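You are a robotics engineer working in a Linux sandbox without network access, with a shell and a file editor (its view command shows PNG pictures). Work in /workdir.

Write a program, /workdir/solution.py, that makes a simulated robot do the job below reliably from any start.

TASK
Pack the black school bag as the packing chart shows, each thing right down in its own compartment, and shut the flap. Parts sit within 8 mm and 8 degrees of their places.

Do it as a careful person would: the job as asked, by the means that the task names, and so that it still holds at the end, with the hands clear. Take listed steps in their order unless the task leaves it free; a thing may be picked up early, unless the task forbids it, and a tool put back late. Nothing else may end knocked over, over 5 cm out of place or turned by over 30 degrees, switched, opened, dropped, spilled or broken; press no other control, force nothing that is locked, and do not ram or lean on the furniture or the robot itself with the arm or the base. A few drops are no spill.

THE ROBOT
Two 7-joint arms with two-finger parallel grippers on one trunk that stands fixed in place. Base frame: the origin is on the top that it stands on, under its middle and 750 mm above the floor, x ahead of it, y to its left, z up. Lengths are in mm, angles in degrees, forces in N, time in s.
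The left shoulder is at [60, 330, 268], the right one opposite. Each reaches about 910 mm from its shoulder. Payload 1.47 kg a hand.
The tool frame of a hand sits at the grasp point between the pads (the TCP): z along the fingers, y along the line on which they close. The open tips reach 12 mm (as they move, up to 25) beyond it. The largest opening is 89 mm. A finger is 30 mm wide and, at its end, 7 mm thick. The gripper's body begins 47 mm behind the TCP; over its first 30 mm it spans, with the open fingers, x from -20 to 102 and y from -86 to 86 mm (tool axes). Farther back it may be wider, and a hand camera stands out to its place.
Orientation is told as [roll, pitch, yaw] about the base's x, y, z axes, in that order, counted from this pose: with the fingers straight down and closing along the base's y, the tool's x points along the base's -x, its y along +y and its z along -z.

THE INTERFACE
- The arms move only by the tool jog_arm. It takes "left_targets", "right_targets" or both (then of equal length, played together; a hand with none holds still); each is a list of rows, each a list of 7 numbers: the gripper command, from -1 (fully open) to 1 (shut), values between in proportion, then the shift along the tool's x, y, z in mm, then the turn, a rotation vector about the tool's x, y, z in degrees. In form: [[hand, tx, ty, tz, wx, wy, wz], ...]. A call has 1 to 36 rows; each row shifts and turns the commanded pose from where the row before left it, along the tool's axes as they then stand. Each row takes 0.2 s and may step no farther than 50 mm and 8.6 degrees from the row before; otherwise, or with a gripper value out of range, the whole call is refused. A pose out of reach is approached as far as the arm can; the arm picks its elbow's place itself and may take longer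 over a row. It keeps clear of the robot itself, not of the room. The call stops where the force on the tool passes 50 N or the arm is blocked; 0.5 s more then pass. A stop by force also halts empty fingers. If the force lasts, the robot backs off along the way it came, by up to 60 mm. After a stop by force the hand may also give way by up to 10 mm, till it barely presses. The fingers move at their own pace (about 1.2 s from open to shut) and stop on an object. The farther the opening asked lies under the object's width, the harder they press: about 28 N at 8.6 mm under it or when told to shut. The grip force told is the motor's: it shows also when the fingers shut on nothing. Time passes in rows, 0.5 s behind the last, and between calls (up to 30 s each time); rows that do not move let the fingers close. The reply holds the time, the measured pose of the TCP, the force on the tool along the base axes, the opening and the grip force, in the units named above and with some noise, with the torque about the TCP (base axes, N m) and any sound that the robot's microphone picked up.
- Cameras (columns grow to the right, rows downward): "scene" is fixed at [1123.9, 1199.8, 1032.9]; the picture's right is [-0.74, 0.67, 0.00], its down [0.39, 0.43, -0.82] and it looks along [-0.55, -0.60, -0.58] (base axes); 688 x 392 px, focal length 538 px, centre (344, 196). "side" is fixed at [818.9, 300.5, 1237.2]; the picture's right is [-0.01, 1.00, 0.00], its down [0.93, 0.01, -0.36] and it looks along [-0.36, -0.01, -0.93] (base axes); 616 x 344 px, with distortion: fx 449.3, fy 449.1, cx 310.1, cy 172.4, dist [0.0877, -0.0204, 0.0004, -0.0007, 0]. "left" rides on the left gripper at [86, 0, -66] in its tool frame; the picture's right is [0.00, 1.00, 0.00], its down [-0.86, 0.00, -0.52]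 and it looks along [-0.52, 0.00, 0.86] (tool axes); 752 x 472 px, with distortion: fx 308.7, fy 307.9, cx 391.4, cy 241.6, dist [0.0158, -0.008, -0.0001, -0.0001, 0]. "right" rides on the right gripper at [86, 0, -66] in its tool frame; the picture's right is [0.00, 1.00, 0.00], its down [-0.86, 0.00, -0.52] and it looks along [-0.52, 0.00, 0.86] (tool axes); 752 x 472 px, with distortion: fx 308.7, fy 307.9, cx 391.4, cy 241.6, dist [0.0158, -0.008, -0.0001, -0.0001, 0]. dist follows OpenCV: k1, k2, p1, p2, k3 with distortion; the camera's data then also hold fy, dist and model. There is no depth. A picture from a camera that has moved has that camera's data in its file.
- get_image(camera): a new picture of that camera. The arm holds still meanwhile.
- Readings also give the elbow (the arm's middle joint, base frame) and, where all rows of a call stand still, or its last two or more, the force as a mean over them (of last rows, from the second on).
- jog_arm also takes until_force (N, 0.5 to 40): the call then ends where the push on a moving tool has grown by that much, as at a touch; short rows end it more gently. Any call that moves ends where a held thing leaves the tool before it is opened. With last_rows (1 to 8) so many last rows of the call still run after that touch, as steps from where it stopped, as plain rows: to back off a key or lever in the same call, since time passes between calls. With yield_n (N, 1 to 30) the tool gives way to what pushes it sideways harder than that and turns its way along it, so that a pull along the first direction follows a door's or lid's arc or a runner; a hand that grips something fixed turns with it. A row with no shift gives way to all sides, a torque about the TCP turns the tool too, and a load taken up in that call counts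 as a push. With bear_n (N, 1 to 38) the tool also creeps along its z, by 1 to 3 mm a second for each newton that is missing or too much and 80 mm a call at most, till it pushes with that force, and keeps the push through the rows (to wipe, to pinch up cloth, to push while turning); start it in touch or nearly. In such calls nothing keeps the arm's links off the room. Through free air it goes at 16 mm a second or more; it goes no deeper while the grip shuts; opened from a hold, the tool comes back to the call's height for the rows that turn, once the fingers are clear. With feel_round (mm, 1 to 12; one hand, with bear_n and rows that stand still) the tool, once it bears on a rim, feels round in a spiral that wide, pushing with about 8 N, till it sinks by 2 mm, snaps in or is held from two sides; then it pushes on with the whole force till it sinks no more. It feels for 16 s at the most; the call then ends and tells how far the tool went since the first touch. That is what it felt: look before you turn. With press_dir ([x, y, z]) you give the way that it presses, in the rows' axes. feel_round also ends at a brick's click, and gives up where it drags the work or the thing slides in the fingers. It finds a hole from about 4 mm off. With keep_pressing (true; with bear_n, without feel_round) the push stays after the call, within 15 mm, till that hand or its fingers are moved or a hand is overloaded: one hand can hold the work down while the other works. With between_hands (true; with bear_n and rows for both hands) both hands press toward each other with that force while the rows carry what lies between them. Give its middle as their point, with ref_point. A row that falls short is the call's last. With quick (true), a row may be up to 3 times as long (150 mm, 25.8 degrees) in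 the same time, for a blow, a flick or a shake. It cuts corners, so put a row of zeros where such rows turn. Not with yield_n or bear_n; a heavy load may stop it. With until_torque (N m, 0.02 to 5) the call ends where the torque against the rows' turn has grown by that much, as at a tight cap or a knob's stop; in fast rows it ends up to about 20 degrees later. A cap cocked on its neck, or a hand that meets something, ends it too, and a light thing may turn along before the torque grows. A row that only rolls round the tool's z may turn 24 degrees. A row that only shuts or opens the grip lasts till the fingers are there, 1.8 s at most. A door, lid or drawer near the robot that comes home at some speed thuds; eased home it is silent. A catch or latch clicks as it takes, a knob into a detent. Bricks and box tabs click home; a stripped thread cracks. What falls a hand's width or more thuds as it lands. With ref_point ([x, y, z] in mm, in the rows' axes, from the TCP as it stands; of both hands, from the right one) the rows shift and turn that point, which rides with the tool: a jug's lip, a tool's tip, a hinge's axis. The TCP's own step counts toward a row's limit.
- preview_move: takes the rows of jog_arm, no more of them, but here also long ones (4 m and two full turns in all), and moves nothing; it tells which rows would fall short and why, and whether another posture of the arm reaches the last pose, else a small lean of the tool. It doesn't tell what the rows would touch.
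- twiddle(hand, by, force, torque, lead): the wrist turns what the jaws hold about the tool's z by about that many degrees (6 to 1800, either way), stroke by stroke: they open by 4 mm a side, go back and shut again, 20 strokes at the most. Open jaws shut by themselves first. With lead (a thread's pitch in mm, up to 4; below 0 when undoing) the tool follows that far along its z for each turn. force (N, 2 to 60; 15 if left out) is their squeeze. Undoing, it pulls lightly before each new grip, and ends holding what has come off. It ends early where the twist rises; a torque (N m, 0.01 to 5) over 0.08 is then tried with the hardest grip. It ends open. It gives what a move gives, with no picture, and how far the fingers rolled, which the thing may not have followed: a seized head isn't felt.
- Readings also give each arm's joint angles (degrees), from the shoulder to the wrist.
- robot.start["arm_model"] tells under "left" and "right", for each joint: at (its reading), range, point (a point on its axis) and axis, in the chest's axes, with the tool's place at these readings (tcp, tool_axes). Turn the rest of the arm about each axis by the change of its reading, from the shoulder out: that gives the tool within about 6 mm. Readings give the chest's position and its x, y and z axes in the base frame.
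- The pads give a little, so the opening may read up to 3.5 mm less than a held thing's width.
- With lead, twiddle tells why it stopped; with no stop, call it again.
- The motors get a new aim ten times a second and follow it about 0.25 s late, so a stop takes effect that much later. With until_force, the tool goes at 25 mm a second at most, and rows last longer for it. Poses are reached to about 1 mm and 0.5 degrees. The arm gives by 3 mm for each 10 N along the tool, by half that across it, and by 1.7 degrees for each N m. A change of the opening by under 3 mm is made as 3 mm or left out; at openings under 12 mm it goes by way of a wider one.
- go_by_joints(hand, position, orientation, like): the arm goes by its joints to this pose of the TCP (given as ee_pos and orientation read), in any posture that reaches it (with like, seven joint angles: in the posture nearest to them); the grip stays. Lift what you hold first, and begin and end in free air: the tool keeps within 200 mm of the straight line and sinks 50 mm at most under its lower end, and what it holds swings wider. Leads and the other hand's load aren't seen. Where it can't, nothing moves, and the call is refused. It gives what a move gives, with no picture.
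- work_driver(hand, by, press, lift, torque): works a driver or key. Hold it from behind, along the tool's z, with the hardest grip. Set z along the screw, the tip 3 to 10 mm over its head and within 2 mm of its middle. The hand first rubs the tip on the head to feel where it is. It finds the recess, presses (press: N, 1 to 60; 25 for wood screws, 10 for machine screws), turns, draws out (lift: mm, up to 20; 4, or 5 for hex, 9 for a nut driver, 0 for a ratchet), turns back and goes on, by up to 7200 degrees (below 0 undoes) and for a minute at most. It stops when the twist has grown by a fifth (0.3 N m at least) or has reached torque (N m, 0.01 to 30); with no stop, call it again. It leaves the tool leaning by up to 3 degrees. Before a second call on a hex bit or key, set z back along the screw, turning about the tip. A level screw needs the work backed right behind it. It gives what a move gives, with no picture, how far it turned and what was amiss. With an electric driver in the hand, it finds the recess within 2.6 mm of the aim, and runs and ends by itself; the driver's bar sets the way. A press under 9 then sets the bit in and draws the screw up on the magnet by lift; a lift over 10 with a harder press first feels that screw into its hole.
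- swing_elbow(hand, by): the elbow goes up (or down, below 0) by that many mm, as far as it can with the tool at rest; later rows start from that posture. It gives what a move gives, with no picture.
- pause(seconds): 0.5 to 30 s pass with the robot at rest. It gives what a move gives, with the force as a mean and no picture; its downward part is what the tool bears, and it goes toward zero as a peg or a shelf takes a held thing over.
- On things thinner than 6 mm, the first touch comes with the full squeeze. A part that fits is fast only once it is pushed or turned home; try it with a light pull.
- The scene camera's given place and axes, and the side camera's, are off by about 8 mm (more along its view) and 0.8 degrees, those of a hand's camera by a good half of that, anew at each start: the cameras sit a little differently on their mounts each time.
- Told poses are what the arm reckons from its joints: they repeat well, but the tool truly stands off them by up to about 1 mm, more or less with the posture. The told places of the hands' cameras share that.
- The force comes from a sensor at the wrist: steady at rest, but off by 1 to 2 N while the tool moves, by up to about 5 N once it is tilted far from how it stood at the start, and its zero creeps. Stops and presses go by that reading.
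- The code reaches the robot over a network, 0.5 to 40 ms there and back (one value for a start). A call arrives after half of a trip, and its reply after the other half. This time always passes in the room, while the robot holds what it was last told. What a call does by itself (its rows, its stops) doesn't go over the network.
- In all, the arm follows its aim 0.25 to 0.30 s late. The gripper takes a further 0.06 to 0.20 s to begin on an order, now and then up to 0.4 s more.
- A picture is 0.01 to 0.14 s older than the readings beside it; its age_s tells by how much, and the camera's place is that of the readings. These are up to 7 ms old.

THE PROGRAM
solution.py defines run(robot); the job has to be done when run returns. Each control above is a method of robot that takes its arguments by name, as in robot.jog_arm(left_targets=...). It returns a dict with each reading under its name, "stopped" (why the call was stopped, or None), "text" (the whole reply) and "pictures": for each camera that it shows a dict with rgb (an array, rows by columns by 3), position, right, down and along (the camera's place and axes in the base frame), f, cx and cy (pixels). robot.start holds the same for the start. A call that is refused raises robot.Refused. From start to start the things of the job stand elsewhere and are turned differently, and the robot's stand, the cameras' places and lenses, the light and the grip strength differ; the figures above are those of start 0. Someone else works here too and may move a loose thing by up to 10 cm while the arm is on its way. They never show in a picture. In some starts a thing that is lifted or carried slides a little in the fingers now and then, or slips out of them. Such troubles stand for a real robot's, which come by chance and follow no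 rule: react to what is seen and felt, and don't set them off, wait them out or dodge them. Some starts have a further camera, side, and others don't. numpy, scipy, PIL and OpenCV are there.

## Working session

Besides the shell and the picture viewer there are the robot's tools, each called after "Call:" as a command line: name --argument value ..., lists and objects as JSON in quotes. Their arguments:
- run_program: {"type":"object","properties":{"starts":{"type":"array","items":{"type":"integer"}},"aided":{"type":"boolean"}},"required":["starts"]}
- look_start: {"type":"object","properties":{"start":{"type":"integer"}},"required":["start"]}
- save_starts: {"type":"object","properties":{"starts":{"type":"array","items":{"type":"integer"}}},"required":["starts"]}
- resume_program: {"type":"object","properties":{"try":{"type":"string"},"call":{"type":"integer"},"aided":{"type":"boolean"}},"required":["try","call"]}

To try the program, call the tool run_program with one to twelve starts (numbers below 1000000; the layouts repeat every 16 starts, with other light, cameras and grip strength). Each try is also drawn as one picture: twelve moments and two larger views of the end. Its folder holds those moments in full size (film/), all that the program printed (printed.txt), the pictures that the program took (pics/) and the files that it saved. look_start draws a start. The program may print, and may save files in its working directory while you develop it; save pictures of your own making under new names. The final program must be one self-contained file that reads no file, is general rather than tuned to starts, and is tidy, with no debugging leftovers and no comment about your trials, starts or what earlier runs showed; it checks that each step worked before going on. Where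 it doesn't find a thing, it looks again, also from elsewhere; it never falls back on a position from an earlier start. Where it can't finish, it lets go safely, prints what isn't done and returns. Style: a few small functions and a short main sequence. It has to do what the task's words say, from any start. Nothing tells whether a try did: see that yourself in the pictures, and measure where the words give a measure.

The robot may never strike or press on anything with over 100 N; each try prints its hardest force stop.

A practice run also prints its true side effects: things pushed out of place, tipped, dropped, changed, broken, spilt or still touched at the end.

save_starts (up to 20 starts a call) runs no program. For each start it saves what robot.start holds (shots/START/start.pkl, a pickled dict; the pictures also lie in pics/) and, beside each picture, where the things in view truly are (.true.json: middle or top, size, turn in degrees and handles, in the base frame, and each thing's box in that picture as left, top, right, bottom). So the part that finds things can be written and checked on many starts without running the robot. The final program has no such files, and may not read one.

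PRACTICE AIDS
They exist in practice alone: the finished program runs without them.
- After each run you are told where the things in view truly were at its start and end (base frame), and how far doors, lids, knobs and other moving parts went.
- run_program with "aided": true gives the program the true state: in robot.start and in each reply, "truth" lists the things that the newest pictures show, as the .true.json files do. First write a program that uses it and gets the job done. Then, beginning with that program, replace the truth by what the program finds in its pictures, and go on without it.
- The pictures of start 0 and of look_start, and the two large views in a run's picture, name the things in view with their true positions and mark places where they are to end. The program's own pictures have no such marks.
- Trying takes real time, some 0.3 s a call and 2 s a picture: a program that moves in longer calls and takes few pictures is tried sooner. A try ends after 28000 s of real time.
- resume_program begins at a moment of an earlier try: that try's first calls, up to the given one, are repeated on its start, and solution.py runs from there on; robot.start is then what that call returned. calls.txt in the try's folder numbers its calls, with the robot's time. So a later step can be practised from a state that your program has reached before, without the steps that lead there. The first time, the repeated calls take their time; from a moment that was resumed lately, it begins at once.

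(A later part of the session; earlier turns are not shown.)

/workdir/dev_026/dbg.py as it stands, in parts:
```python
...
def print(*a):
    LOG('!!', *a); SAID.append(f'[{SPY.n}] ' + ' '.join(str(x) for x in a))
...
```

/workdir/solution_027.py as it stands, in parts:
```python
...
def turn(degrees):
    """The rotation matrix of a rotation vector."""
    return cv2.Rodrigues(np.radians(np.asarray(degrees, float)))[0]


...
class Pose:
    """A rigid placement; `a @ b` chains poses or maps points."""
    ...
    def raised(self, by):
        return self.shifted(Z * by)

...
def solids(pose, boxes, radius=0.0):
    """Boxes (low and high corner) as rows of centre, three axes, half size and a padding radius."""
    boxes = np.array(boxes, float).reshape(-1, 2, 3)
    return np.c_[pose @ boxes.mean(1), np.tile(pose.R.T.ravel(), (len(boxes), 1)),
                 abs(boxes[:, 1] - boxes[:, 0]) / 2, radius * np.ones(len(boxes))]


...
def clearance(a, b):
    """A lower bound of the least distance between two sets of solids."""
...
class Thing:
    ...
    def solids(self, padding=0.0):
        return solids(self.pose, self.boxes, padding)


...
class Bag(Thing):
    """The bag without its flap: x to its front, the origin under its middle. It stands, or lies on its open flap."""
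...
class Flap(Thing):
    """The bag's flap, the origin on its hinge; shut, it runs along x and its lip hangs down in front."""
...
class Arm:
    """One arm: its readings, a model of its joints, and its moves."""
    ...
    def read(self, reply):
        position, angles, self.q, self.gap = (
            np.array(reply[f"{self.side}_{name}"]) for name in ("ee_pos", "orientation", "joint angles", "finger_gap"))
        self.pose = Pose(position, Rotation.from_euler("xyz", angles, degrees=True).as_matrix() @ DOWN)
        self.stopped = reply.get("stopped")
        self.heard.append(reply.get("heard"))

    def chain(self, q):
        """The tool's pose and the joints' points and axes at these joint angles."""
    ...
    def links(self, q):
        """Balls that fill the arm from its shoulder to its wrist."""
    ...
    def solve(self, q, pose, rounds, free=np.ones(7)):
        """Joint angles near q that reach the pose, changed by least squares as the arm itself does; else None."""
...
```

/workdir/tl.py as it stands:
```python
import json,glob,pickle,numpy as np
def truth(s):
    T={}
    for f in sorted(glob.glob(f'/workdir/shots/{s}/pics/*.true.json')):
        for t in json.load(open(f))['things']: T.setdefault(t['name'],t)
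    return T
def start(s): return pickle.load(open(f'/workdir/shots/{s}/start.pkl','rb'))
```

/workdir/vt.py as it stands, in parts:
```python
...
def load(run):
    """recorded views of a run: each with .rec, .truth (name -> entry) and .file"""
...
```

Call:
resume_program --try "028_start148" --call 120 --aided true

```text
start 148: the program ran to its end; ended at 220 s after 4 calls; force stops 0; side effects: sb flap is still touched; sb pouch is still touched; picture: runs/031_start148/film.png
truly, at the start (base frame, mm): school bag middle [306.0, 202.0, 87.0], turned 78.0 degrees; frosted document case middle [274.0, -124.0, 89.0], turned 85.0 degrees; white magazine middle [322.0, -128.0, 86.0], turned 85.0 degrees; beige reading book middle [370.0, -132.0, 83.0], turned 85.0 degrees; green exercise book middle [418.0, -136.0, 80.0], turned 85.0 degrees; red dictionary middle [360.0, 500.0, 54.0], turned 90.0 degrees; small pencil tin middle [465.0, -139.0, 88.0], turned 85.0 degrees; small teal flask middle [295.0, 573.0, 82.0], turned 90.0 degrees; flowered pencil case middle [440.0, 509.0, 20.0], turned 180.0 degrees; school bag flap middle [171.0, 231.0, 240.0], turned to 150.0 degrees (shut 0.0, open 150.0); book rack middle [370.0, -132.0, 28.0], turned 85.0 degrees; school things tray middle [375.0, 515.0, 6.0], turned 90.0 degrees
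truly, at the end (base frame, mm): school bag middle [306.0, 201.0, 87.0], turned 78.0 degrees; frosted document case middle [274.0, -124.0, 89.0], turned 85.0 degrees; white magazine middle [322.0, -128.0, 86.0], turned 85.0 degrees; beige reading book middle [370.0, -132.0, 83.0], turned 85.0 degrees; green exercise book middle [418.0, -136.0, 80.0], turned 85.0 degrees; red dictionary middle [344.0, 113.0, 90.0], turned 78.0 degrees; small pencil tin middle [465.0, -139.0, 88.0], turned 85.0 degrees; small teal flask middle [306.0, 325.0, 84.0], turned 123.0 degrees; flowered pencil case middle [443.0, 506.0, 146.0], turned 44.0 degrees; school things tray middle [375.0, 515.0, 6.0], turned 90.0 degrees; school bag flap middle [174.0, 229.0, 243.0], turned to 147.4 degrees (shut 0.0, open 150.0); book rack middle [370.0, -132.0, 28.0], turned 85.0 degrees; packing chart middle [40.0, 661.0, 133.0], turned 78.0 degrees
truly, parts that move: school bag flap turns from 0 (shut) to 150 (open) degrees: 150 at the start, 147.4 to 150 on the way, 147.4 at the end
left_ee_pos [431.0, 518.8, 201.4]
left_orientation [7.5, -83.7, -52.8]
left_contact_force [-0.8, 0.1, -0.6]
left_wrist_torque [0.01, -0.01, 0.08]
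left_finger_gap 54.0
left_finger_force 21.4
left_joint angles [-3.9, 29.1, -63.1, 131.9, 83.9, 116.0, 26.4]
stopped stopped in row 5 (left hand): the arm was blocked (upper arm on something outside); the commanded pose is now the measured one
heard None
 allow a turn about the tool's z of: [200.0, -140.0]
the left upper arm leant on something, up to 56 N
chest position: [-0.1, 0.2, 268.0]
chest axes: [[1.0, 0.0, 0.0003], [0.0, 1.0, 0.0], [-0.0003, 0.0, 1.0]]
hardest press of base, trunk or arm so far: 56 N
stops so far: 2
stopped in row 5 (left hand): the arm was blocked (upper arm on something outside); the commanded pose is now the measured one
scene [('flowered pencil case', [443.0, 506.0, 146.0], 44.0, 1, None), ('school bag flap', [174.0, 229.0, 243.0], None, None, 147.4)]
side [('flowered pencil case', [443.0, 506.0, 146.0], 44.0, 1, None), ('school bag flap', [174.0, 229.0, 243.0], None, None, 147.4)]
right [('flowered pencil case', [443.0, 506.0, 146.0], 44.0, 1, None), ('school bag flap', [174.0, 229.0, 243.0], None, None, 147.4)]
left [('flowered pencil case', [443.0, 506.0, 146.0], 44.0, 1, None), ('school bag flap', [174.0, 229.0, 243.0], None, None, 147.4)]
```

Call:
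resume_program --try "028_start148" --call 117 --aided true

```text
start 148: the program ran to its end; ended at 218 s after 4 calls; force stops 0; side effects: sb flap is still touched; sb pouch is still touched; picture: runs/032_start148/film.png
truly, at the start (base frame, mm): school bag middle [306.0, 202.0, 87.0], turned 78.0 degrees; frosted document case middle [274.0, -124.0, 89.0], turned 85.0 degrees; white magazine middle [322.0, -128.0, 86.0], turned 85.0 degrees; beige reading book middle [370.0, -132.0, 83.0], turned 85.0 degrees; green exercise book middle [418.0, -136.0, 80.0], turned 85.0 degrees; red dictionary middle [360.0, 500.0, 54.0], turned 90.0 degrees; small pencil tin middle [465.0, -139.0, 88.0], turned 85.0 degrees; small teal flask middle [295.0, 573.0, 82.0], turned 90.0 degrees; flowered pencil case middle [440.0, 509.0, 20.0], turned 180.0 degrees; school bag flap middle [171.0, 231.0, 240.0], turned to 150.0 degrees (shut 0.0, open 150.0); book rack middle [370.0, -132.0, 28.0], turned 85.0 degrees; school things tray middle [375.0, 515.0, 6.0], turned 90.0 degrees
truly, at the end (base frame, mm): school bag middle [306.0, 201.0, 87.0], turned 78.0 degrees; frosted document case middle [274.0, -124.0, 89.0], turned 85.0 degrees; white magazine middle [322.0, -128.0, 86.0], turned 85.0 degrees; beige reading book middle [370.0, -132.0, 83.0], turned 85.0 degrees; green exercise book middle [418.0, -136.0, 80.0], turned 85.0 degrees; red dictionary middle [344.0, 113.0, 90.0], turned 78.0 degrees; small pencil tin middle [465.0, -139.0, 88.0], turned 85.0 degrees; small teal flask middle [306.0, 325.0, 84.0], turned 123.0 degrees; flowered pencil case middle [441.0, 507.0, 155.0], turned 45.0 degrees; school things tray middle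 [375.0, 515.0, 6.0], turned 90.0 degrees; school bag flap middle [172.0, 230.0, 242.0], turned to 148.6 degrees (shut 0.0, open 150.0); book rack middle [370.0, -132.0, 28.0], turned 85.0 degrees; packing chart middle [40.0, 661.0, 133.0], turned 78.0 degrees
truly, parts that move: school bag flap turns from 0 (shut) to 150 (open) degrees: 150 at the start, 148.6 to 150 on the way, 148.6 at the end
left_ee_pos [429.7, 519.3, 210.0]
left_orientation [3.5, -83.4, -48.6]
left_contact_force [-0.7, 0.4, -0.7]
left_wrist_torque [0.01, -0.02, 0.04]
left_finger_gap 54.0
left_finger_force 21.4
left_joint angles [-2.3, 27.4, -65.0, 132.2, 83.2, 115.2, 28.0]
stopped stopped in row 5 (left hand): the arm was blocked (upper arm on something outside); the commanded pose is now the measured one
heard None
s allow a turn about the tool's z of: [200.0, -140.0]
the left upper arm leant on something, up to 51 N
chest position: [0.0, 0.2, 268.0]
chest axes: [[1.0, 0.0, 0.0002], [0.0, 1.0, 0.0], [-0.0002, 0.0, 1.0]]
hardest press of base, trunk or arm so far: 48 N
stops so far: 1
stopped in row 5 (left hand): the arm was blocked (upper arm on something outside); the commanded pose is now the measured one
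scene [('flowered pencil case', [441.0, 507.0, 155.0], 45.0, 1, None), ('school bag flap', [172.0, 230.0, 242.0], None, None, 148.6)]
side [('flowered pencil case', [441.0, 507.0, 155.0], 45.0, 1, None), ('school bag flap', [172.0, 230.0, 242.0], None, None, 148.6)]
right [('flowered pencil case', [441.0, 507.0, 155.0], 45.0, 1, None), ('school bag flap', [172.0, 230.0, 242.0], None, None, 148.6)]
left [('flowered pencil case', [441.0, 507.0, 155.0], 45.0, 1, None), ('school bag flap', [172.0, 230.0, 242.0], None, None, 148.6)]
```

```bash
cd /workdir && cp solution_027.py solution.py && cat dev/p1_geo.py && sed -n 1,200p dev/p2_models.py
```

```text
"""Packs the school bag as its chart shows and shuts the flap.

Things are found by fitting models of their edges to the pictures of the hand cameras.
Lengths are in mm and angles in degrees. A thing's own x is its thickness, toward the front.
"""
from contextlib import suppress
from itertools import islice, product

import cv2
import numpy as np
from numpy.linalg import norm
from scipy.spatial.transform import Rotation

X, Y, Z = np.eye(3)
DOWN = np.diag([-1.0, 1.0, -1.0])       # the tool's axes at orientation zero
FULL_GAP = 89.0


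class Trouble(Exception):
    """A step did not work."""


# ---------------------------------------------------------------- geometry

def unit(v):
    return v / (norm(v, axis=-1, keepdims=True) + 1e-12)


def turn(degrees):
    """The rotation matrix of a rotation vector."""
    return cv2.Rodrigues(np.radians(np.asarray(degrees, float)))[0]


def turn_of(R):
    return Rotation.from_matrix(R).as_rotvec(degrees=True)


def wrap(angle):
    return (angle + 180.0) % 360.0 - 180.0


def grid(*spans):
    """All combinations of values, each axis given as (reach either way, spacing) or 0."""
    axes = [np.arange(-(s[0] // s[1]), s[0] // s[1] + 1) * s[1] if s else [0.0] for s in spans]
    return np.stack(np.meshgrid(*axes, indexing="ij"), -1).reshape(-1, len(spans)).astype(np.float32)


def twice(R):
    """The rotation as it acts on six-vectors of shift and turn."""
    return np.kron(np.eye(2), R)


def give(*spreads, axes=np.eye(3)):
    """The information matrix of a pose that may shift and turn by so much along these axes."""
    return twice(axes) @ np.diag(np.array(spreads, float) ** -2) @ twice(axes).T


class Pose:
    """A rigid placement; `a @ b` chains poses or maps points."""

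    def __init__(self, p=(0, 0, 0), R=np.eye(3)):
        self.p, self.R = np.array(p, float), np.array(R, float)

    def __matmul__(self, other):
        if isinstance(other, Pose):
            return Pose(self @ other.p, self.R @ other.R)
        return np.asarray(other, float) @ self.R.T + self.p

    def inv(self):
        return Pose(-self.R.T @ self.p, self.R.T)

    def shifted(self, by):
        return Pose(self.p + by, self.R)

    def raised(self, by):
        return self.shifted(Z * by)

    def at_height(self, z):
        return self.raised(z - self.p[2])

    def nudged(self, step):
        """Shifted and turned along its own axes by a six-vector."""
        return self @ Pose(step[:3], turn(step[3:]))

    def moved(self, step):
        """Shifted and turned along the base's axes by a six-vector."""
        return Pose(self.p + step[:3], turn(step[3:]) @ self.R)

    def step_to(self, other):
        rel = self.inv() @ other
        return np.r_[rel.p, turn_of(rel.R)]

    def near(self, other, distance, angle):
        step = self.step_to(other)
        return norm(step[:3]) < distance and norm(step[3:]) < angle

    @property
    def yaw(self):
        return np.degrees(np.arctan2(-self.R[0, 1], self.R[1, 1]))


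def hand_pose(p, yaw, lean=0.0):
    """Fingers down at this yaw; lean tips the camera toward looking straight down."""
    return Pose(p, turn(Z * yaw) @ turn(Y * lean) @ DOWN)


def solids(pose, boxes, radius=0.0):
    """Boxes (low and high corner) as rows of centre, three axes, half size and a padding radius."""
    boxes = np.array(boxes, float).reshape(-1, 2, 3)
    return np.c_[pose @ boxes.mean(1), np.tile(pose.R.T.ravel(), (len(boxes), 1)),
                 abs(boxes[:, 1] - boxes[:, 0]) / 2, radius * np.ones(len(boxes))]


def balls(centres, radii):
    return solids(Pose(), np.stack([centres, centres], 1), np.array(radii))


def clearance(a, b):
    """A lower bound of the least distance between two sets of solids."""
    apart = a[:, None, :3] - b[:, :3]
    axes_a, axes_b = a[:, 3:12].reshape(-1, 3, 3), b[:, 3:12].reshape(-1, 3, 3)
    local = np.einsum("ijk,jak->ija", apart, axes_b)
    outside = local - np.clip(local, -b[:, 12:15], b[:, 12:15])
    rough = norm(outside, axis=2) - (norm(a[:, 12:15], axis=1) + a[:, 15])[:, None] - b[:, 15]
    i, j = np.nonzero(rough < 60)
    if not len(i):
        return 60.0
    A, B = axes_a[i], axes_b[j]
    crossed = np.cross(A[:, :, None], B[:, None]).reshape(-1, 9, 3)
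    ways = unit(np.concatenate([A, B, crossed, outside[i, j, None] @ B], 1) + 1e-8)
    gaps = (abs(ways @ apart[i, j, :, None]) - abs(ways @ A.swapaxes(1, 2)) @ a[i, 12:15, None]
            - abs(ways @ B.swapaxes(1, 2)) @ b[j, 12:15, None])[..., 0]
    return min(60.0, (gaps.max(1) - a[i, 15] - b[j, 15]).min())


def hidden(eye, points, blockers):
    """Which points lie behind one of these solids."""
    axes, half = blockers[:, 3:12].reshape(-1, 3, 3), blockers[:, 12:15] + blockers[:, 15:]
    origin = np.einsum("jak,jk->ja", axes, eye - blockers[:, :3])
    rays = ((points - eye) @ axes.reshape(-1, 3).T).reshape(len(points), len(axes), 3) + 1e-9
    enter, leave = (-half * np.sign(rays) - origin) / rays, (half * np.sign(rays) - origin) / rays
    enter, leave = enter.max(2), leave.min(2)
    return ((enter < leave) & (enter > 0) & (enter < 1)).any(1)


# ---------------------------------------------------------------- models of the things

HINGE, OPEN = np.array([-59, 0, 177]), 150      # the flap's axis in the bag, and how far it opens
BLACK = [(-0.03, blue, light) for blue in (0.04, 0.1) for light in (-0.8, -1.2, -1.7, -2.2, -2.8)]


def edge(a, b, face, other_face, rounding=0.0, shade=0.0):
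    """Samples along an edge; shade tells whether `face` is lighter (1) or darker (-1) than what lies past it."""
    a, b = np.array(a, float), np.array(b, float)
    count = max(1, int(norm(b - a) / 5))
    points = a + np.outer(np.arange(count) + 0.5, b - a) / count
    return np.c_[points, np.tile(np.r_[unit(b - a), face, other_face, rounding, shade], (count, 1))]


def box_edges(low, high, rounding=0.0, only=None, shade=0.0):
    """The edges of a box; `only` lists the pairs of faces whose edges are wanted."""
    middle, half = (np.array(high) + low) / 2, (np.array(high) - low) / 2 - rounding
    pairs = only or [(s * a, t * b) for a, b in ((Z, X), (Z, Y), (X, Y)) for s, t in product((1, -1), repeat=2)]
    ends = [(middle + (a + b) * half, np.cross(a, b) * half) for a, b in pairs]
    return np.vstack([edge(at - along, at + along, a, b, rounding, shade) for (at, along), (a, b) in zip(ends, pairs)])


def tube_edges(radius, low, high, rounding):
    """The sides and rims of a cylinder round z."""
    rows = [edge(Z * (low + rounding), Z * (high - rounding), a, b, radius) for a, b in product((X, -X), (Y, -Y))]
    for angle, (z, cap) in product(range(0, 360, 12), ((low + rounding, -Z), (high - rounding, Z))):
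        out, along, _ = turn(Z * angle).T
        at = out * (radius - rounding) + Z * z
        rows.append(edge(at - along, at + along, cap, out, rounding))
    return np.vstack(rows)


class Thing:
    """A rigid model: its edges, the boxes round it, the boxes that hide its own far edges, its colours and its pose.

    A colour is log(red / green), log(blue / green) and log(brightness), all against those of the desk.
    Its telling colours are those that it is searched by; they cover about its share of it.
    """
    pose, share, handled = None, 1.0, False

    def __init__(self, name, edges, boxes, colours, inset=0.5):
        self.name, self.edges, self.boxes = name, np.vstack(edges), np.sort(np.array(boxes, float), axis=1)
        self.core = self.boxes + [[inset], [-inset]]
        self.colours = self.telling = np.array(colours, np.float32)

    @property
    def stands(self):
        return self.pose.R[2, 2] > 0.99

    def solids(self, padding=0.0):
        return solids(self.pose, self.boxes, padding)


class Item(Thing):
    """One of the things to pack; place is the middle of its compartment's floor, home is where it was first seen."""
    freedom, home = give(5, 5, 2, 0.5, 0.5, 3), None

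    def __init__(self, name, size, place, colours, rounding=0.0):
        self.size = np.array(size, float)
        half = self.size / 2
        super().__init__(name, [box_edges(-half, half, rounding)], [(-half, half)], colours, 0.5 + 0.3 * rounding)
        self.place = Pose(place).raised(half[2])
        self.width, self.round = self.size[0], False
        ways = np.eye(3), np.array([-Z, -X, Y]).T, np.array([X, -Z, Y]).T
        self.rests = [Pose(Z * (5 + abs(R[2]) @ half), R) for R in ways]
        self.inside = grid(*[(1, 0.5)] * 3) * (half - 3)

    @property
    def top(self):
        return self.pose.p[2] + abs(self.pose.R[2]) @ self.size / 2

    def likes(self, pose):
        """The pose and those in which the thing would look the same, the nearest to how it was last seen first."""
        poses = [pose] + [pose @ Pose(R=turn(180 * axis)) for axis in (X, Y, Z) if not self.round]
        last = (self.pose or Pose(pose.p)) @ self.inside
        return sorted(poses, key=lambda like: norm(like @ self.inside - last, axis=1).sum())

    def marks(self, R):
        """Points that show in its colours from above, when it is turned by R, and their weights."""
        points = self.inside @ R.T
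        points = points[points[:, 2] > points[:, 2].max() - 1]
        return points, np.full(len(points), 1 / len(points) / self.share)


def make_flask():
    teal = [(-0.88, 0.07, -0.45), (-0.62, 0.03, -0.5), (-0.38, 0, -0.5)]
    flask = Item("teal flask", (55, 55, 156), (-25, 119.7, 6), teal)
    flask.edges = np.vstack([tube_edges(27.3, -78, 42.5, 3.5), tube_edges(20.7, 48.7, 77.6, 2.7)])
    flask.core = np.array([((-19, -19, -77), (19, 19, 42)), ((-14, -14, 42), (14, 14, 76))])
    flask.inside = np.array([turn(Z * angle) @ (24.5, 0, z)
                             for angle in range(0, 360, 30) for z in (-60, -35, -10, 15, 42)])
    flask.rests[2] = Pose(R=turn(Z * 180)) @ flask.rests[1]
    flask.boxes = np.array([((-27.5, -16, -78), (27.5, 16, 46)), ((-16, -27.5, -78), (16, 27.5, 46)),
                            ((-19, -19, 46), (19, 19, 78))])
    flask.width, flask.round, flask.share = 41.5, True, 0.6
    return flask


def make_pencil_case():
    flowers = [(0.52, 0.12, 0.1), (-0.26, -0.2, 0.1), (-0.13, 0.27, 0.15), (-0.18, 0.06, 0.15)]
    desk_like = [(0.23, -0.18, 0.15), (0.12, -0.53, 0.15)]
    case = Item("flowered pencil case", (32, 54, 158), (30, 119.7, 6), flowers + desk_like, 7)
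    case.telling, case.share = case.colours[:len(flowers)], 0.4
    case.inside = grid((12, 6), (21, 7), (72, 8))
    return case


def make_document_case():
    case = Item("document case", (18, 228, 162), (-44.2, -33, 6), [(-0.03, 0.14, 0.15)], 2)
    paper = np.array([5, 105, 73.5])
    case.edges = np.vstack([case.edges, box_edges(-paper, paper)])
    case.core = np.array([(0.5 - paper, paper - 0.5), ((-7, -30, 75), (7, 30, 79))])
    return case


def make_items():
    """The things in the order in which they are packed, so that none is in the way of the fingers later."""
    return [make_flask(),
            Item("red dictionary", (32, 140, 100), (56, -78.3, 40), [(0.92, -0.03, -0.7)]),
            make_pencil_case(),
            Item("pencil tin", (24, 82, 160), (56.2, 41.5, 6), [(-0.22, 0.52, -0.75), (-0.13, 0.4, -0.45)], 4),
            Item("green exercise book", (7, 226, 144), (22.2, -33, 6), [(-0.55, -0.38, -0.3)]),
            Item("beige reading book", (17, 226, 150), (0.2, -33, 6), [(0.06, -0.18, 0.1)]),
            Item("white magazine", (7, 226, 156), (-21.7, -33, 6), [(-0.02, 0.08, 0.35)]),
            make_document_case()]


class Bag(Thing):
    """The bag without its flap: x to its front, the origin under its middle. It stands, or lies on its open flap."""
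    freedom, nudge = give(20, 20, 0.01, 0.01, 0.01, 5), give(1, 1, 0.01, 0.01, 0.01, 0.3)
    rests = Pose(), Pose(Z * 59.4, turn(-Y * 64))

    def __init__(self):
        back, front, right, left = (Z, -X), (Z, X), (Z, -Y), (Z, Y)
        dividers = [((x - 3, -150, 0), (x + 3, 85, top), [back, front, right])
                    for x, top in ((-30.2, 122.8), (-13.2, 117.8), (13.7, 112.8), (30.7, 107.7))]
        dividers += [((-55, 85, 0), (78, 89, 114), [right, left]),
                     ((4.7, 89, 0), (10.8, 150, 109), [back, front, left]),
                     ((49, 89, 0), (78, 150, 99), [back, left]),
                     ((34, -6, 0), (78, -2, 104), [right, left]),
                     ((34, -2, 0), (41.2, 85, 103.6), [front]),
                     ((71.1, -2, 0), (78, 85, 103.6), [back]),
                     ((34, -150, 0), (78, -6, 40), [right])]
        edges = [box_edges(low, high, only=sides, shade=1) for low, high, sides in dividers]
        walls = [((-59, -150, 0), (-55, 150, 174)), ((79, -150, 0), (82, 150, 116))]
        for side in (Y, -Y):
            walls.append((side * 151 - X * 59, side * 154 + (78, 0, 172)))
            edges += [edge(side * 154 + (-54, 0, 172), side * 154 + (72, 0, 172), Z, side),
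                      edge(side * 154 + (78, 0, 118), side * 154 + (78, 0, 170), X, side, shade=-1),
                      edge(side * 154.5 - X * 55, side * 154.5 + X * 78, side, -Z, shade=-1)]
            edges += [edge(side * 154.8 + (-54, 0, 171.2), side * 154.8 + (72, 0, 171.2), *faces, 1.4, 1)
                      for faces in ((Z, -side), (side, -Z))]
        pocket = ((82, -115, 20), (94.5, 115, 90))
        super().__init__("school bag", edges, walls + [d[:2] for d in dividers] + [pocket], BLACK)

    def marks(self, R):
        """Points of it and its open flap, which show black, and with negative weights points just beside them."""
        section = [(70, 20), (70, 100), (60, 130), (0, 165), (-50, 170), (-90, 195), (-130, 218),
                   (-175, 245), (-155, 300)]
        within = [(x, y, z) for x, z in section for y in (-143, -128, -60, 60, 128, 143)]
        beside = [(x, y, z) for x, z in section[2:] for y in (-168, 168)]
        beside += [(125, y, 20) for y in (-140, -70, 0, 70, 140)]
        return (within + beside) @ R.T, np.r_[[1 / len(within)] * len(within), [-0.6 / len(beside)] * len(beside)]


class Flap(Thing):
    """The bag's flap, the origin on its hinge; shut, it runs along x and its lip hangs down in front."""

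    def __init__(self, bag):
        panel, lip = ((0, -155, -1.5), (147, 155, 1.5)), ((143.5, -155, -80), (147, 155, 0))
        edges = [box_edges(*panel, only=list(product((Z, -Z), (Y, -Y))), shade=-1),
                 box_edges(*lip, only=list(product((X, -X), (Y, -Y))), shade=-1)]
        super().__init__("flap", edges, [panel, lip, ((147, -17, -74), (165, 17, -50))], BLACK)
        self.bag, self.angle = bag, OPEN

    @property
    def pose(self):
        return self.bag.pose and self.bag.pose @ Pose(HINGE, turn(-Y * self.angle))

    def marks(self, R):
        points = grid((20, 20), (120, 30), 0) + (115, 0, 0)
        return points @ R.T, np.full(len(points), 1 / len(points))


def tip_reach(gap):
    """How far the finger tips reach beyond the TCP at this opening."""
    return np.sqrt(55.0 ** 2 - (gap / 2 - 9) ** 2) - 30.0


def hand_boxes(gap):
    tip, inner = tip_reach(gap), gap / 2
    fingers = [((-15, s * inner, tip - end), (15, s * (inner + thick), tip - begin))
               for s in (1, -1) for begin, end, thick in ((0, 8, 7), (8, 45, 13), (42, tip + 80, max(42, 60 - inner)))]
    body = [((-20, -52, -80), (20, 52, -55)), ((-38, -52, -160), (38, 52, -68))]
    camera = [((38, -30, -115), (102, 30, -47))]
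    return fingers + body + camera


# The desk top, the wall, the post between the arms and the corner where the chart stands.
```

```bash
cd /workdir && python3 -c "
from PIL import Image
import glob
fs=sorted(glob.glob('runs/030_start148/pics/*.png')); print(fs)
fs=fs[-4:]
W=Image.new('RGB',(1600,1000))
for i,f in enumerate(fs):
    im=Image.open(f).convert('RGB'); s=min(800/im.width,500/im.height); W.paste(im.resize((int(im.width*s),int(im.height*s)),Image.LANCZOS),((i%2)*800,(i//2)*500))
W.save('view148b.png')
"; ls shots | paste -sd' '; ls *.py tools 2>/dev/null | paste -sd' '
```

```text
['runs/030_start148/pics/148_scene.png', 'runs/030_start148/pics/149_side.png', 'runs/030_start148/pics/150_right.png', 'runs/030_start148/pics/151_left.png']
0 1 10 11 12 13 14 15 16 17 18 19 2 20 21 22 23 24 25 26 27 28 29 3 30 31 34 4 5 50 6 66 7 8 82 9
ba.py ba2.py cg.py ch.py d1.py d2.py dr.py dry.py dry2.py dry3.py endchk.py ev.py ev1.py ev2.py ev3.py ev4.py ev5.py ev6.py ev7.py fl.py fl2.py fl3.py gs.py km.py le.py le2.py le3.py le4.py le5.py mont.py rp.py sf.py shapefit.py solution.py solution_027.py su.py su2.py sv.py sv2.py tl.py tri.py tu.py tu2.py tu3.py vt.py
```

View /workdir/view148b.png

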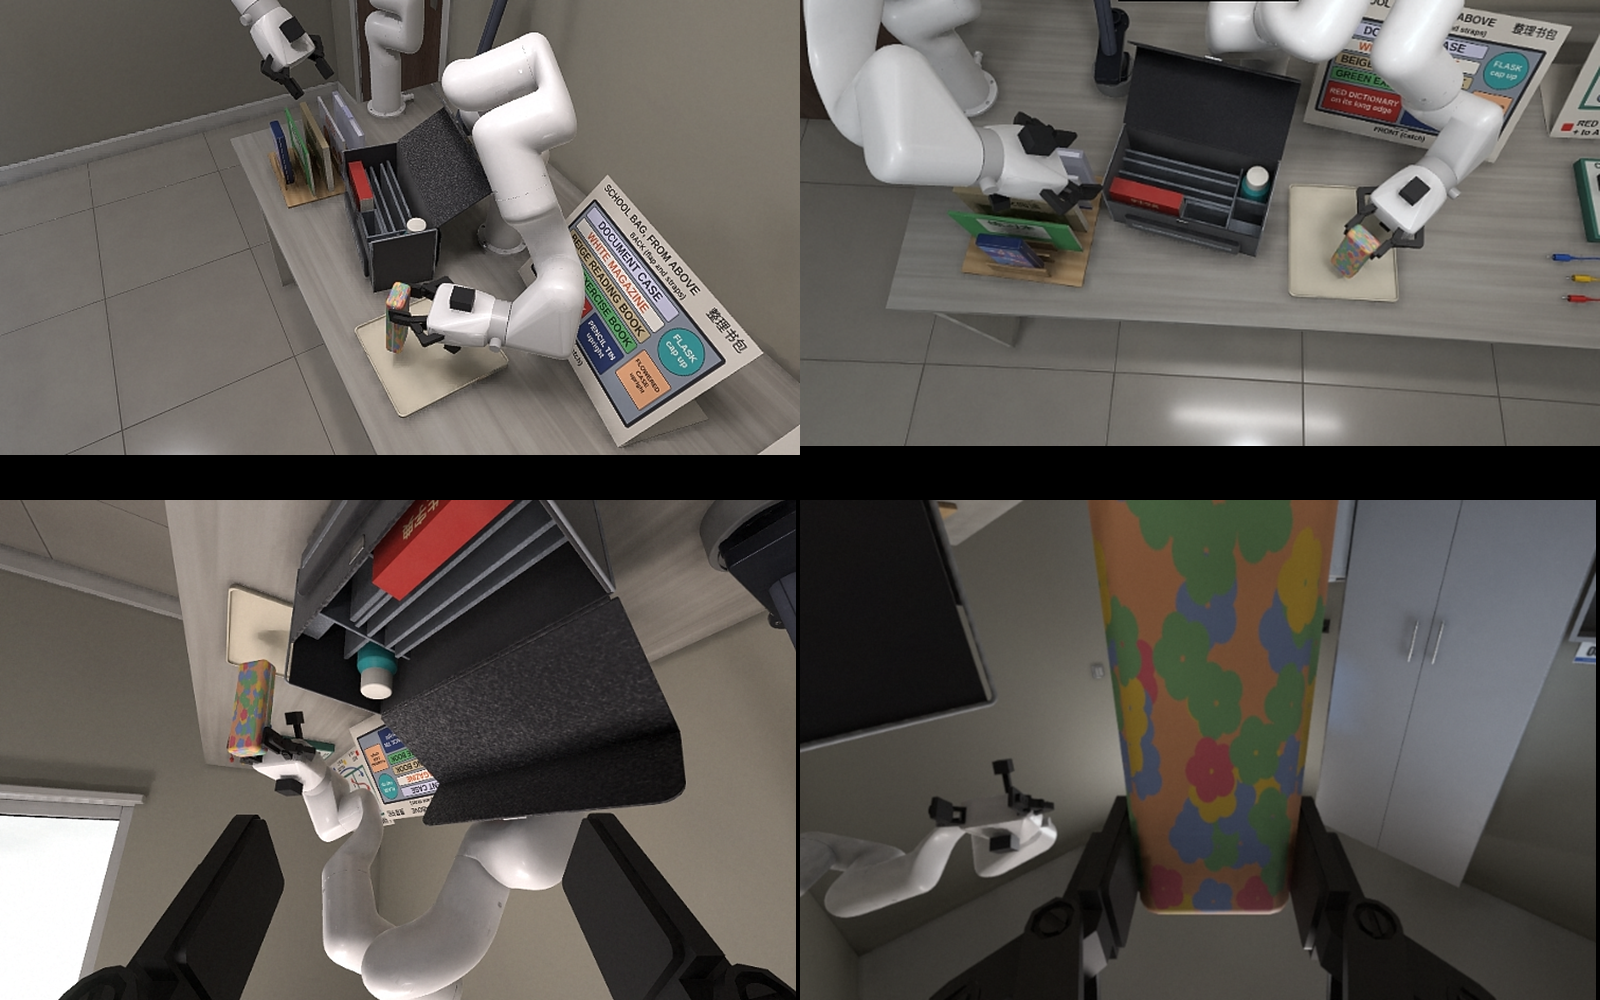

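Call:
save_starts --starts '[148]'

```text
shots/148: start.pkl, pics/000_scene.true.json, pics/000_right.true.json, pics/000_left.true.json, pics/000_side.true.json
```

```bash
cd /workdir && sed -n 200,230p dev/p2_models.py; cat dry3.py | head -90; cat endchk.py | head -30; ls runs/026_start82 runs/024_start64
```

```text
# The desk top, the wall, the post between the arms and the corner where the chart stands.
ROOM = np.vstack([solids(Pose(), [((-240, -400, -40), (560, 1400, 0)), ((-300, -1000, 0), (-240, 1400, 1200))]),
                  solids(Pose((30, 10, 0), turn(-14 * Y)), ((-45, -45, 0), (45, 45, 900))),
                  solids(Pose((215, 440, 0), turn(-26 * Y)), ((-150, 0, 0), (0, 500, 322)))])

# Where the bag and its flap may be, as long as it has not been seen.
UNSEEN = solids(Pose(), ((135, -150, 0), (560, 800, 330)))
import sys; ARGS=sys.argv[1:]; sys.argv=['x']
exec(open('/workdir/dry.py').read().split("if __name__")[0])
VERB='v' in ARGS
lower=_L
if "tip" in ARGS:
    def run(R):
        sc=Scene(R)
        try: prepare(sc); print("Done",end=" ")
        except Trouble as e: print(e,[f.function for f in inspect.trace()[1:]][:4],end=" ")
RACK=['frosted document case','white magazine','beige reading book','green exercise book','small pencil tin']; TRAY=['red dictionary','small teal flask','flowered pencil case']
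for seed in range(int(ARGS[0]),int(ARGS[1])):
    rng=np.random.default_rng(seed)
    while True:
        a,b,c,d=rng.integers(16,size=4); a=2 if "tip" in ARGS else a; k0=3 if "tip" in ARGS else 1; R=Fake(int(d)); T={}
        for n,names in ((a,['school bag']),(b,RACK),(c,TRAY)):
            src=Fake(int(n)).T; mid=np.mean([src[k].p for k in names],0)*(1,1,0)
            j=Pose(mid+np.r_[rng.uniform(-8,8,2)*(k0 if len(names)==1 else 1),0],turn(Z*rng.uniform(-4,4)*(k0 if len(names)==1 else 1)))@Pose(-mid)
            for k in names: T[k]=j@src[k]
        bag=Bag(); bag.pose=T['school bag']; items=make_items()
        for it in items: it.pose=T[NAMES.get(it.name,it.name)]
        if min(clearance(it.solids(),bag.solids()) for it in items)>25 and clearance(Flap(bag).solids(),balls([(60,330,268)],[30]))>10: break
    R.T=T; t0=time.time(); print(seed,(int(a),int(b),int(c)),bag.pose.p[:2],round(bag.pose.yaw),end=' '); run(R); print('   calls',R.n,'cpu',round(time.time()-t0),'worst',R.worst[0],flush=True)
"""reads the 'truly' lines of a try from stdin-like text files and measures each thing against its place"""
runs/024_start64:
calls.txt
film
film.png
log.txt
pics
printed.txt
recs.pkl
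solution.py

runs/026_start82:
calls.txt
film
film.png
log.txt
pics
printed.txt
recs.pkl
solution.py
```

```bash
cd /workdir && cat > sh1.py <<'EOF'
import pickle, re, glob
exec(open('solution_027.py').read())
class R: start = pickle.load(open('shots/148/start.pkl','rb'))
arm = Arm(R, 'left'); bag = Bag(); bag.pose = Pose((306,202,0), turn(Z*-12)); flap = Flap(bag)
np.set_printoptions(precision=1, suppress=True, linewidth=200)
print(arm.points[:4])
for q, ang in (([-2.3,27.4,-65,132.2,83.2,115.2,28],148.6),([-4.7,30,-62.1,131.8,84.2,116.3,25.1],146.6)):
    q=np.array(q); L=arm.links(q)
    for flap.angle in (150,ang):
        print(flap.angle,[np.array([clearance(L[i:i+1], flap.solids()[k:k+1]) for i in range(9)]) for k in range(3)], arm.chain(q)[0].p)
    # backwards: where did it start
    tool=arm.chain(q)[0]
    for h in (0,10,20,40,60,90,125):
        q2=arm.solve(q,tool.raised(h),10); flap.angle=150; print(h,q2,round(clearance(arm.links(q2)[:9],flap.solids()),1))
EOF
python3 sh1.py; cat dry.py | head -120; grep -l leant runs/*/log.txt
```

```text
[[ 60.1 330.2 268. ]
 [ 60.1 330.2 268. ]
 [-78.3 426.9 507.5]
 [-35.5 417.3 536.2]]
150 [array([12.7,  5.1, 14.8, 12.1, 27.6, 51.9, 32.6, 54.4, 60. ]), array([13.4,  5.4, 15.2,  8. ,  4.2,  9.2, 28. , 21.2, 45. ]), array([ 60. ,  20.6,  31.6,  -3.5, -13.8,  -1.1,  38.5,  33.3,  60. ])] [429.8 519.4 210.1]
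148.6 [array([14.5,  6. , 15.8, 11.1, 25.3, 49.1, 31.6, 52. , 60. ]), array([15.3,  6.4, 16.3,  8.5,  5.7, 10.6, 28.6, 23.1, 44.9]), array([ 60. ,  24.6,  35.5,  -0.4, -12.3,  -0.6,  40.4,  34.3,  60. ])] [429.8 519.4 210.1]
0 [ -2.3  27.4 -65.  132.2  83.2 115.2  28. ] -13.8
10 [ -1.   25.6 -66.3 132.3  82.6 114.6  29.4] -10.0
20 [  0.2  23.7 -67.7 132.5  82.  113.9  30.8] -6.2
40 [  3.6  19.5 -70.8 132.4  80.6 111.9  33.9] 3.1
60 [  7.3  15.  -74.1 132.3  79.  109.5  37.2] 10.8
90 [ 15.5   5.7 -80.3 131.9  75.3 103.3  42.8] 9.8
125 [ 16.2 -12.7 -75.  131.5  66.7  89.2  52.2] 9.7
150 [array([13.2,  1.8, 13.2,  8.5, 24.4, 48.6, 30.5, 51.2, 60. ]), array([14. ,  2.1, 13.6,  3.4, -1.7,  3.3, 25.8, 16.9, 39.4]), array([ 60. ,  17.5,  30.2,  -8.3, -19.7,  -4.3,  38.2,  32.8,  60. ])] [431.5 517.5 196.2]
146.6 [array([18.1,  4.3, 16. ,  6. , 18.7, 42. , 28.4, 45.4, 60. ]), array([19. ,  4.9, 16.7,  4.6,  1.7,  7. , 27.1, 21.4, 39.5]), array([ 60. ,  27.5,  39.8,  -0.1, -16.3,  -2.8,  43. ,  35.4,  58.4])] [431.5 517.5 196.2]
0 [ -4.7  30.  -62.1 131.8  84.2 116.3  25.1] -19.7
10 [ -3.6  28.2 -63.4 132.   83.6 115.8  26.4] -16.2
20 [ -2.4  26.4 -64.6 132.2  83.  115.2  27.8] -12.6
40 [  0.4  22.5 -67.4 132.3  81.8 113.5  30.8] -4.3
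60 [  3.6  18.3 -70.4 132.3  80.4 111.6  33.9] 4.7
90 [  9.5  10.9 -75.3 132.   77.8 107.3  39. ] 10.5
125 [ 18.6  -5.9 -79.6 131.7  70.4  94.6  47.3] 9.5
import sys,time,pickle
for f in ('p1_geo','p2_models','p3_vision','p4_arm','p5_job'): exec(open(f'/workdir/dev/{f}.py').read())
import tl
np.set_printoptions(precision=0,suppress=True,linewidth=200)
NAMES={'pencil tin':'small pencil tin','teal flask':'small teal flask','document case':'frosted document case'}
def tpose(t):
    if 'bag' in t['name']: return Pose(t['centre'],turn(Z*(t['yaw']-90))@turn(-Y*t['tilt'])) @ Pose(-Z*87)
    if 60<t.get('tilt',0)<120: return Pose(t['centre'],turn(Z*(t['yaw']-180))@np.array([-Z,-X,Y]).T)
    return Pose(t['centre'],turn(Z*(t['yaw']-90)))
class Fake:
    class Refused(Exception): pass
    def __init__(s,n):
        s.start=tl.start(n); s.T={k:tpose(t) for k,t in tl.truth(n).items() if 'flap' not in k}; s.a={h:Arm(s,h) for h in('left','right')}; s.n=0; s.worst=(99,); s.notes=[]
    def reply(s,stopped=None):
        r={'stopped':stopped,'heard':None,'text':''}; s.n+=1
        for h,a in s.a.items():
            r.update({h+'_ee_pos':a.pose.p,h+'_orientation':Rotation.from_matrix(a.pose.R@DOWN).as_euler('xyz',degrees=True),h+'_joint angles':a.q,h+'_finger_gap':a.gap,h+'_finger_force':0})
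        return r
    def note(s,h):
        arm=getattr(SC,h); ob=SC.obstacles(arm,*SC.items)
        c=clearance(s.a[h].links(s.a[h].q),ob)
        if c<s.worst[0] and SC.bag.pose: s.worst=(round(c),h,s.a[h].q.round(),[f.function for f in inspect.stack(0)[3:7]])
    def jog_arm(s,left_targets=None,right_targets=None,**k):
        h='left' if left_targets else 'right'; a=s.a[h]
        for row in left_targets or right_targets:
            assert norm(row[1:4])<=50 and norm(row[4:])<=8.6,row
            goal=a.pose.nudged(np.array(row[1:])); q=a.solve(a.q,goal,20); a.gap=(1-row[0])/2*89
            if q is None: s.notes.append(('short',h,a.q.round(),[f.function for f in inspect.stack(0)[2:5]])); return s.reply('short')
            a.q,a.pose=q,goal; s.note(h)
        return s.reply()
    def go_by_joints(s,hand,position,orientation,like):
        a=s.a[hand]; a.q=np.array(like); a.pose=Pose(position,Rotation.from_euler('xyz',orientation,degrees=True).as_matrix()@DOWN); s.note(hand); return s.reply()
import inspect
Scene.picture=lambda s,a:None
def recognise(V,t,o,near=None):
    if t.pose is None: t.pose=R.T[NAMES.get(t.name,t.name)]@Pose(R=turn(Z*25*getattr(t,'round',0)))
    elif t.name!='school bag' and t.pose.R[2,2]>.9 and t.pose.p[2]<t.size[2]/2: t.pose=t.pose.at_height(t.size[2]/2+4)
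    return True
follow=support=lambda *a,**k:1
line_up=lambda *a,**k:None
def fit(*a,calibrate=False,**k):
    if calibrate: SC.left.mount.known=SC.right.mount.known=True
def _chk(s): s.item.pose=s.arm.pose@s.grip.inv()
Hold.check=_chk
def flap_is_open(s):
    s.watch(s.left); s.nf=getattr(s,'nf',0)+1; s.flap.angle=150*(s.nf==1); return s.nf==1
_S=Scene.__init__
def init(s,r):
    global SC; SC=s; _S(s,r)
Scene.__init__=init
_E=Scene.enter
def enter(s,arm,routes,gap,*but):
    t0=time.time(); n=R.n; who=inspect.stack(0)[1].function; cnt=[0]
    def counted():
        for r in routes: cnt[0]+=1; yield r
    tag=_E(s,arm,counted(),gap,*but)
    if VERB and (who!='face' or R.n-n>1 or cnt[0]>1): print('  ',who,arm.side,'routes',cnt[0],'swings',R.n-n,'q',arm.q.round(),'t',round(time.time()-t0,1))
    return tag
Scene.enter=enter
_L=lower
def lower(s,h,a):
    print(h.item.name[:2],release_height(s,h.arm,h.item,h.grip),end=' '); return _L(s,h,a)
if __name__=='__main__':
    VERB='v' in sys.argv
    for n in [int(a) for a in sys.argv[1:] if a!='v']:
        R=Fake(n); t0=time.time(); print('start',n,end=' '); run(R); print('   calls',R.n,'cpu',round(time.time()-t0),'worst',R.worst[0],R.worst[3][:3],[(n[1],n[2],n[3]) for n in R.notes])
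runs/012_start0/log.txt
runs/012_start1/log.txt
runs/013_start5/log.txt
runs/014_start8/log.txt
runs/015_start5/log.txt
runs/019_start5/log.txt
runs/021_start62/log.txt
runs/026_start85/log.txt
```

```bash
cd /workdir && cat > solution.py <<'EOF'
def run(robot):
    s = robot.start
    for k in ("left_ee_pos", "left_orientation", "left_joint angles", "stopped", "heard"):
        print(k, s.get(k))
    print(s.get("text", ""))
EOF
```

```text
(no output)
```

Call:
resume_program --try "028_start148" --call 116

```text
start 148: the program ran to its end; ended at 216 s after 0 calls; force stops 0; side effects: sb pouch is still touched; picture: runs/034_start148/film.png
truly, at the start (base frame, mm): school bag middle [306.0, 202.0, 87.0], turned 78.0 degrees; frosted document case middle [274.0, -124.0, 89.0], turned 85.0 degrees; white magazine middle [322.0, -128.0, 86.0], turned 85.0 degrees; beige reading book middle [370.0, -132.0, 83.0], turned 85.0 degrees; green exercise book middle [418.0, -136.0, 80.0], turned 85.0 degrees; red dictionary middle [360.0, 500.0, 54.0], turned 90.0 degrees; small pencil tin middle [465.0, -139.0, 88.0], turned 85.0 degrees; small teal flask middle [295.0, 573.0, 82.0], turned 90.0 degrees; flowered pencil case middle [440.0, 509.0, 20.0], turned 180.0 degrees; school bag flap middle [171.0, 231.0, 240.0], turned to 150.0 degrees (shut 0.0, open 150.0); book rack middle [370.0, -132.0, 28.0], turned 85.0 degrees; school things tray middle [375.0, 515.0, 6.0], turned 90.0 degrees
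truly, at the end (base frame, mm): school bag middle [306.0, 202.0, 87.0], turned 78.0 degrees; frosted document case middle [274.0, -124.0, 89.0], turned 85.0 degrees; white magazine middle [322.0, -128.0, 86.0], turned 85.0 degrees; beige reading book middle [370.0, -132.0, 83.0], turned 85.0 degrees; green exercise book middle [418.0, -136.0, 80.0], turned 85.0 degrees; red dictionary middle [344.0, 113.0, 90.0], turned 78.0 degrees; small pencil tin middle [465.0, -139.0, 88.0], turned 85.0 degrees; small teal flask middle [307.0, 325.0, 84.0], turned 123.0 degrees; flowered pencil case middle [440.0, 509.0, 284.0], turned 45.0 degrees; school bag flap middle [171.0, 231.0, 240.0], turned to 150.0 degrees (shut 0.0, open 150.0); school things tray middle [375.0, 515.0, 6.0], turned 90.0 degrees; book rack middle [370.0, -132.0, 28.0], turned 85.0 degrees
truly, parts that move: school bag flap turns from 0 (shut) to 150 (open) degrees: 150 at the start, 150 to 150 on the way, 150 at the end
left_ee_pos [428.3, 521.0, 339.3]
left_orientation [0.6, -83.2, -45.2]
left_joint angles [37.3, 13.8, -106.1, 130.2, 79.8, 112.2, 47.4]
stopped None
heard None
time: 216.4
left_ee_pos: [428.3, 521.0, 339.3]
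left_orientation: [0.6, -83.2, -45.2]
left_contact_force: [-0.7, 0.2, -0.6]
left_wrist_torque: [0.02, -0.02, 0.07]
left_finger_gap: 54.0
left_finger_force: 21.4
left_joint angles: [37.3, 13.8, -106.1, 130.2, 79.8, 112.2, 47.4]
left_elbow: [135.0, 335.9, 556.0]
right_ee_pos: [407.0, 38.8, 377.8]
right_orientation: [-0.3, -41.9, 119.8]
right_contact_force: [0.6, 0.1, -0.2]
right_wrist_torque: [0.0, 0.07, 0.06]
right_finger_gap: 88.8
right_finger_force: 0.1
right_joint angles: [31.0, 0.9, -2.5, 100.4, 42.4, 82.1, 81.4]
right_elbow: [110.1, -302.0, 560.0]
chest position: [0.0, 0.2, 268.0]
chest axes: [[1.0, 0.0, 0.0], [0.0, 1.0, 0.0], [0.0, 0.0, 1.0]]
```

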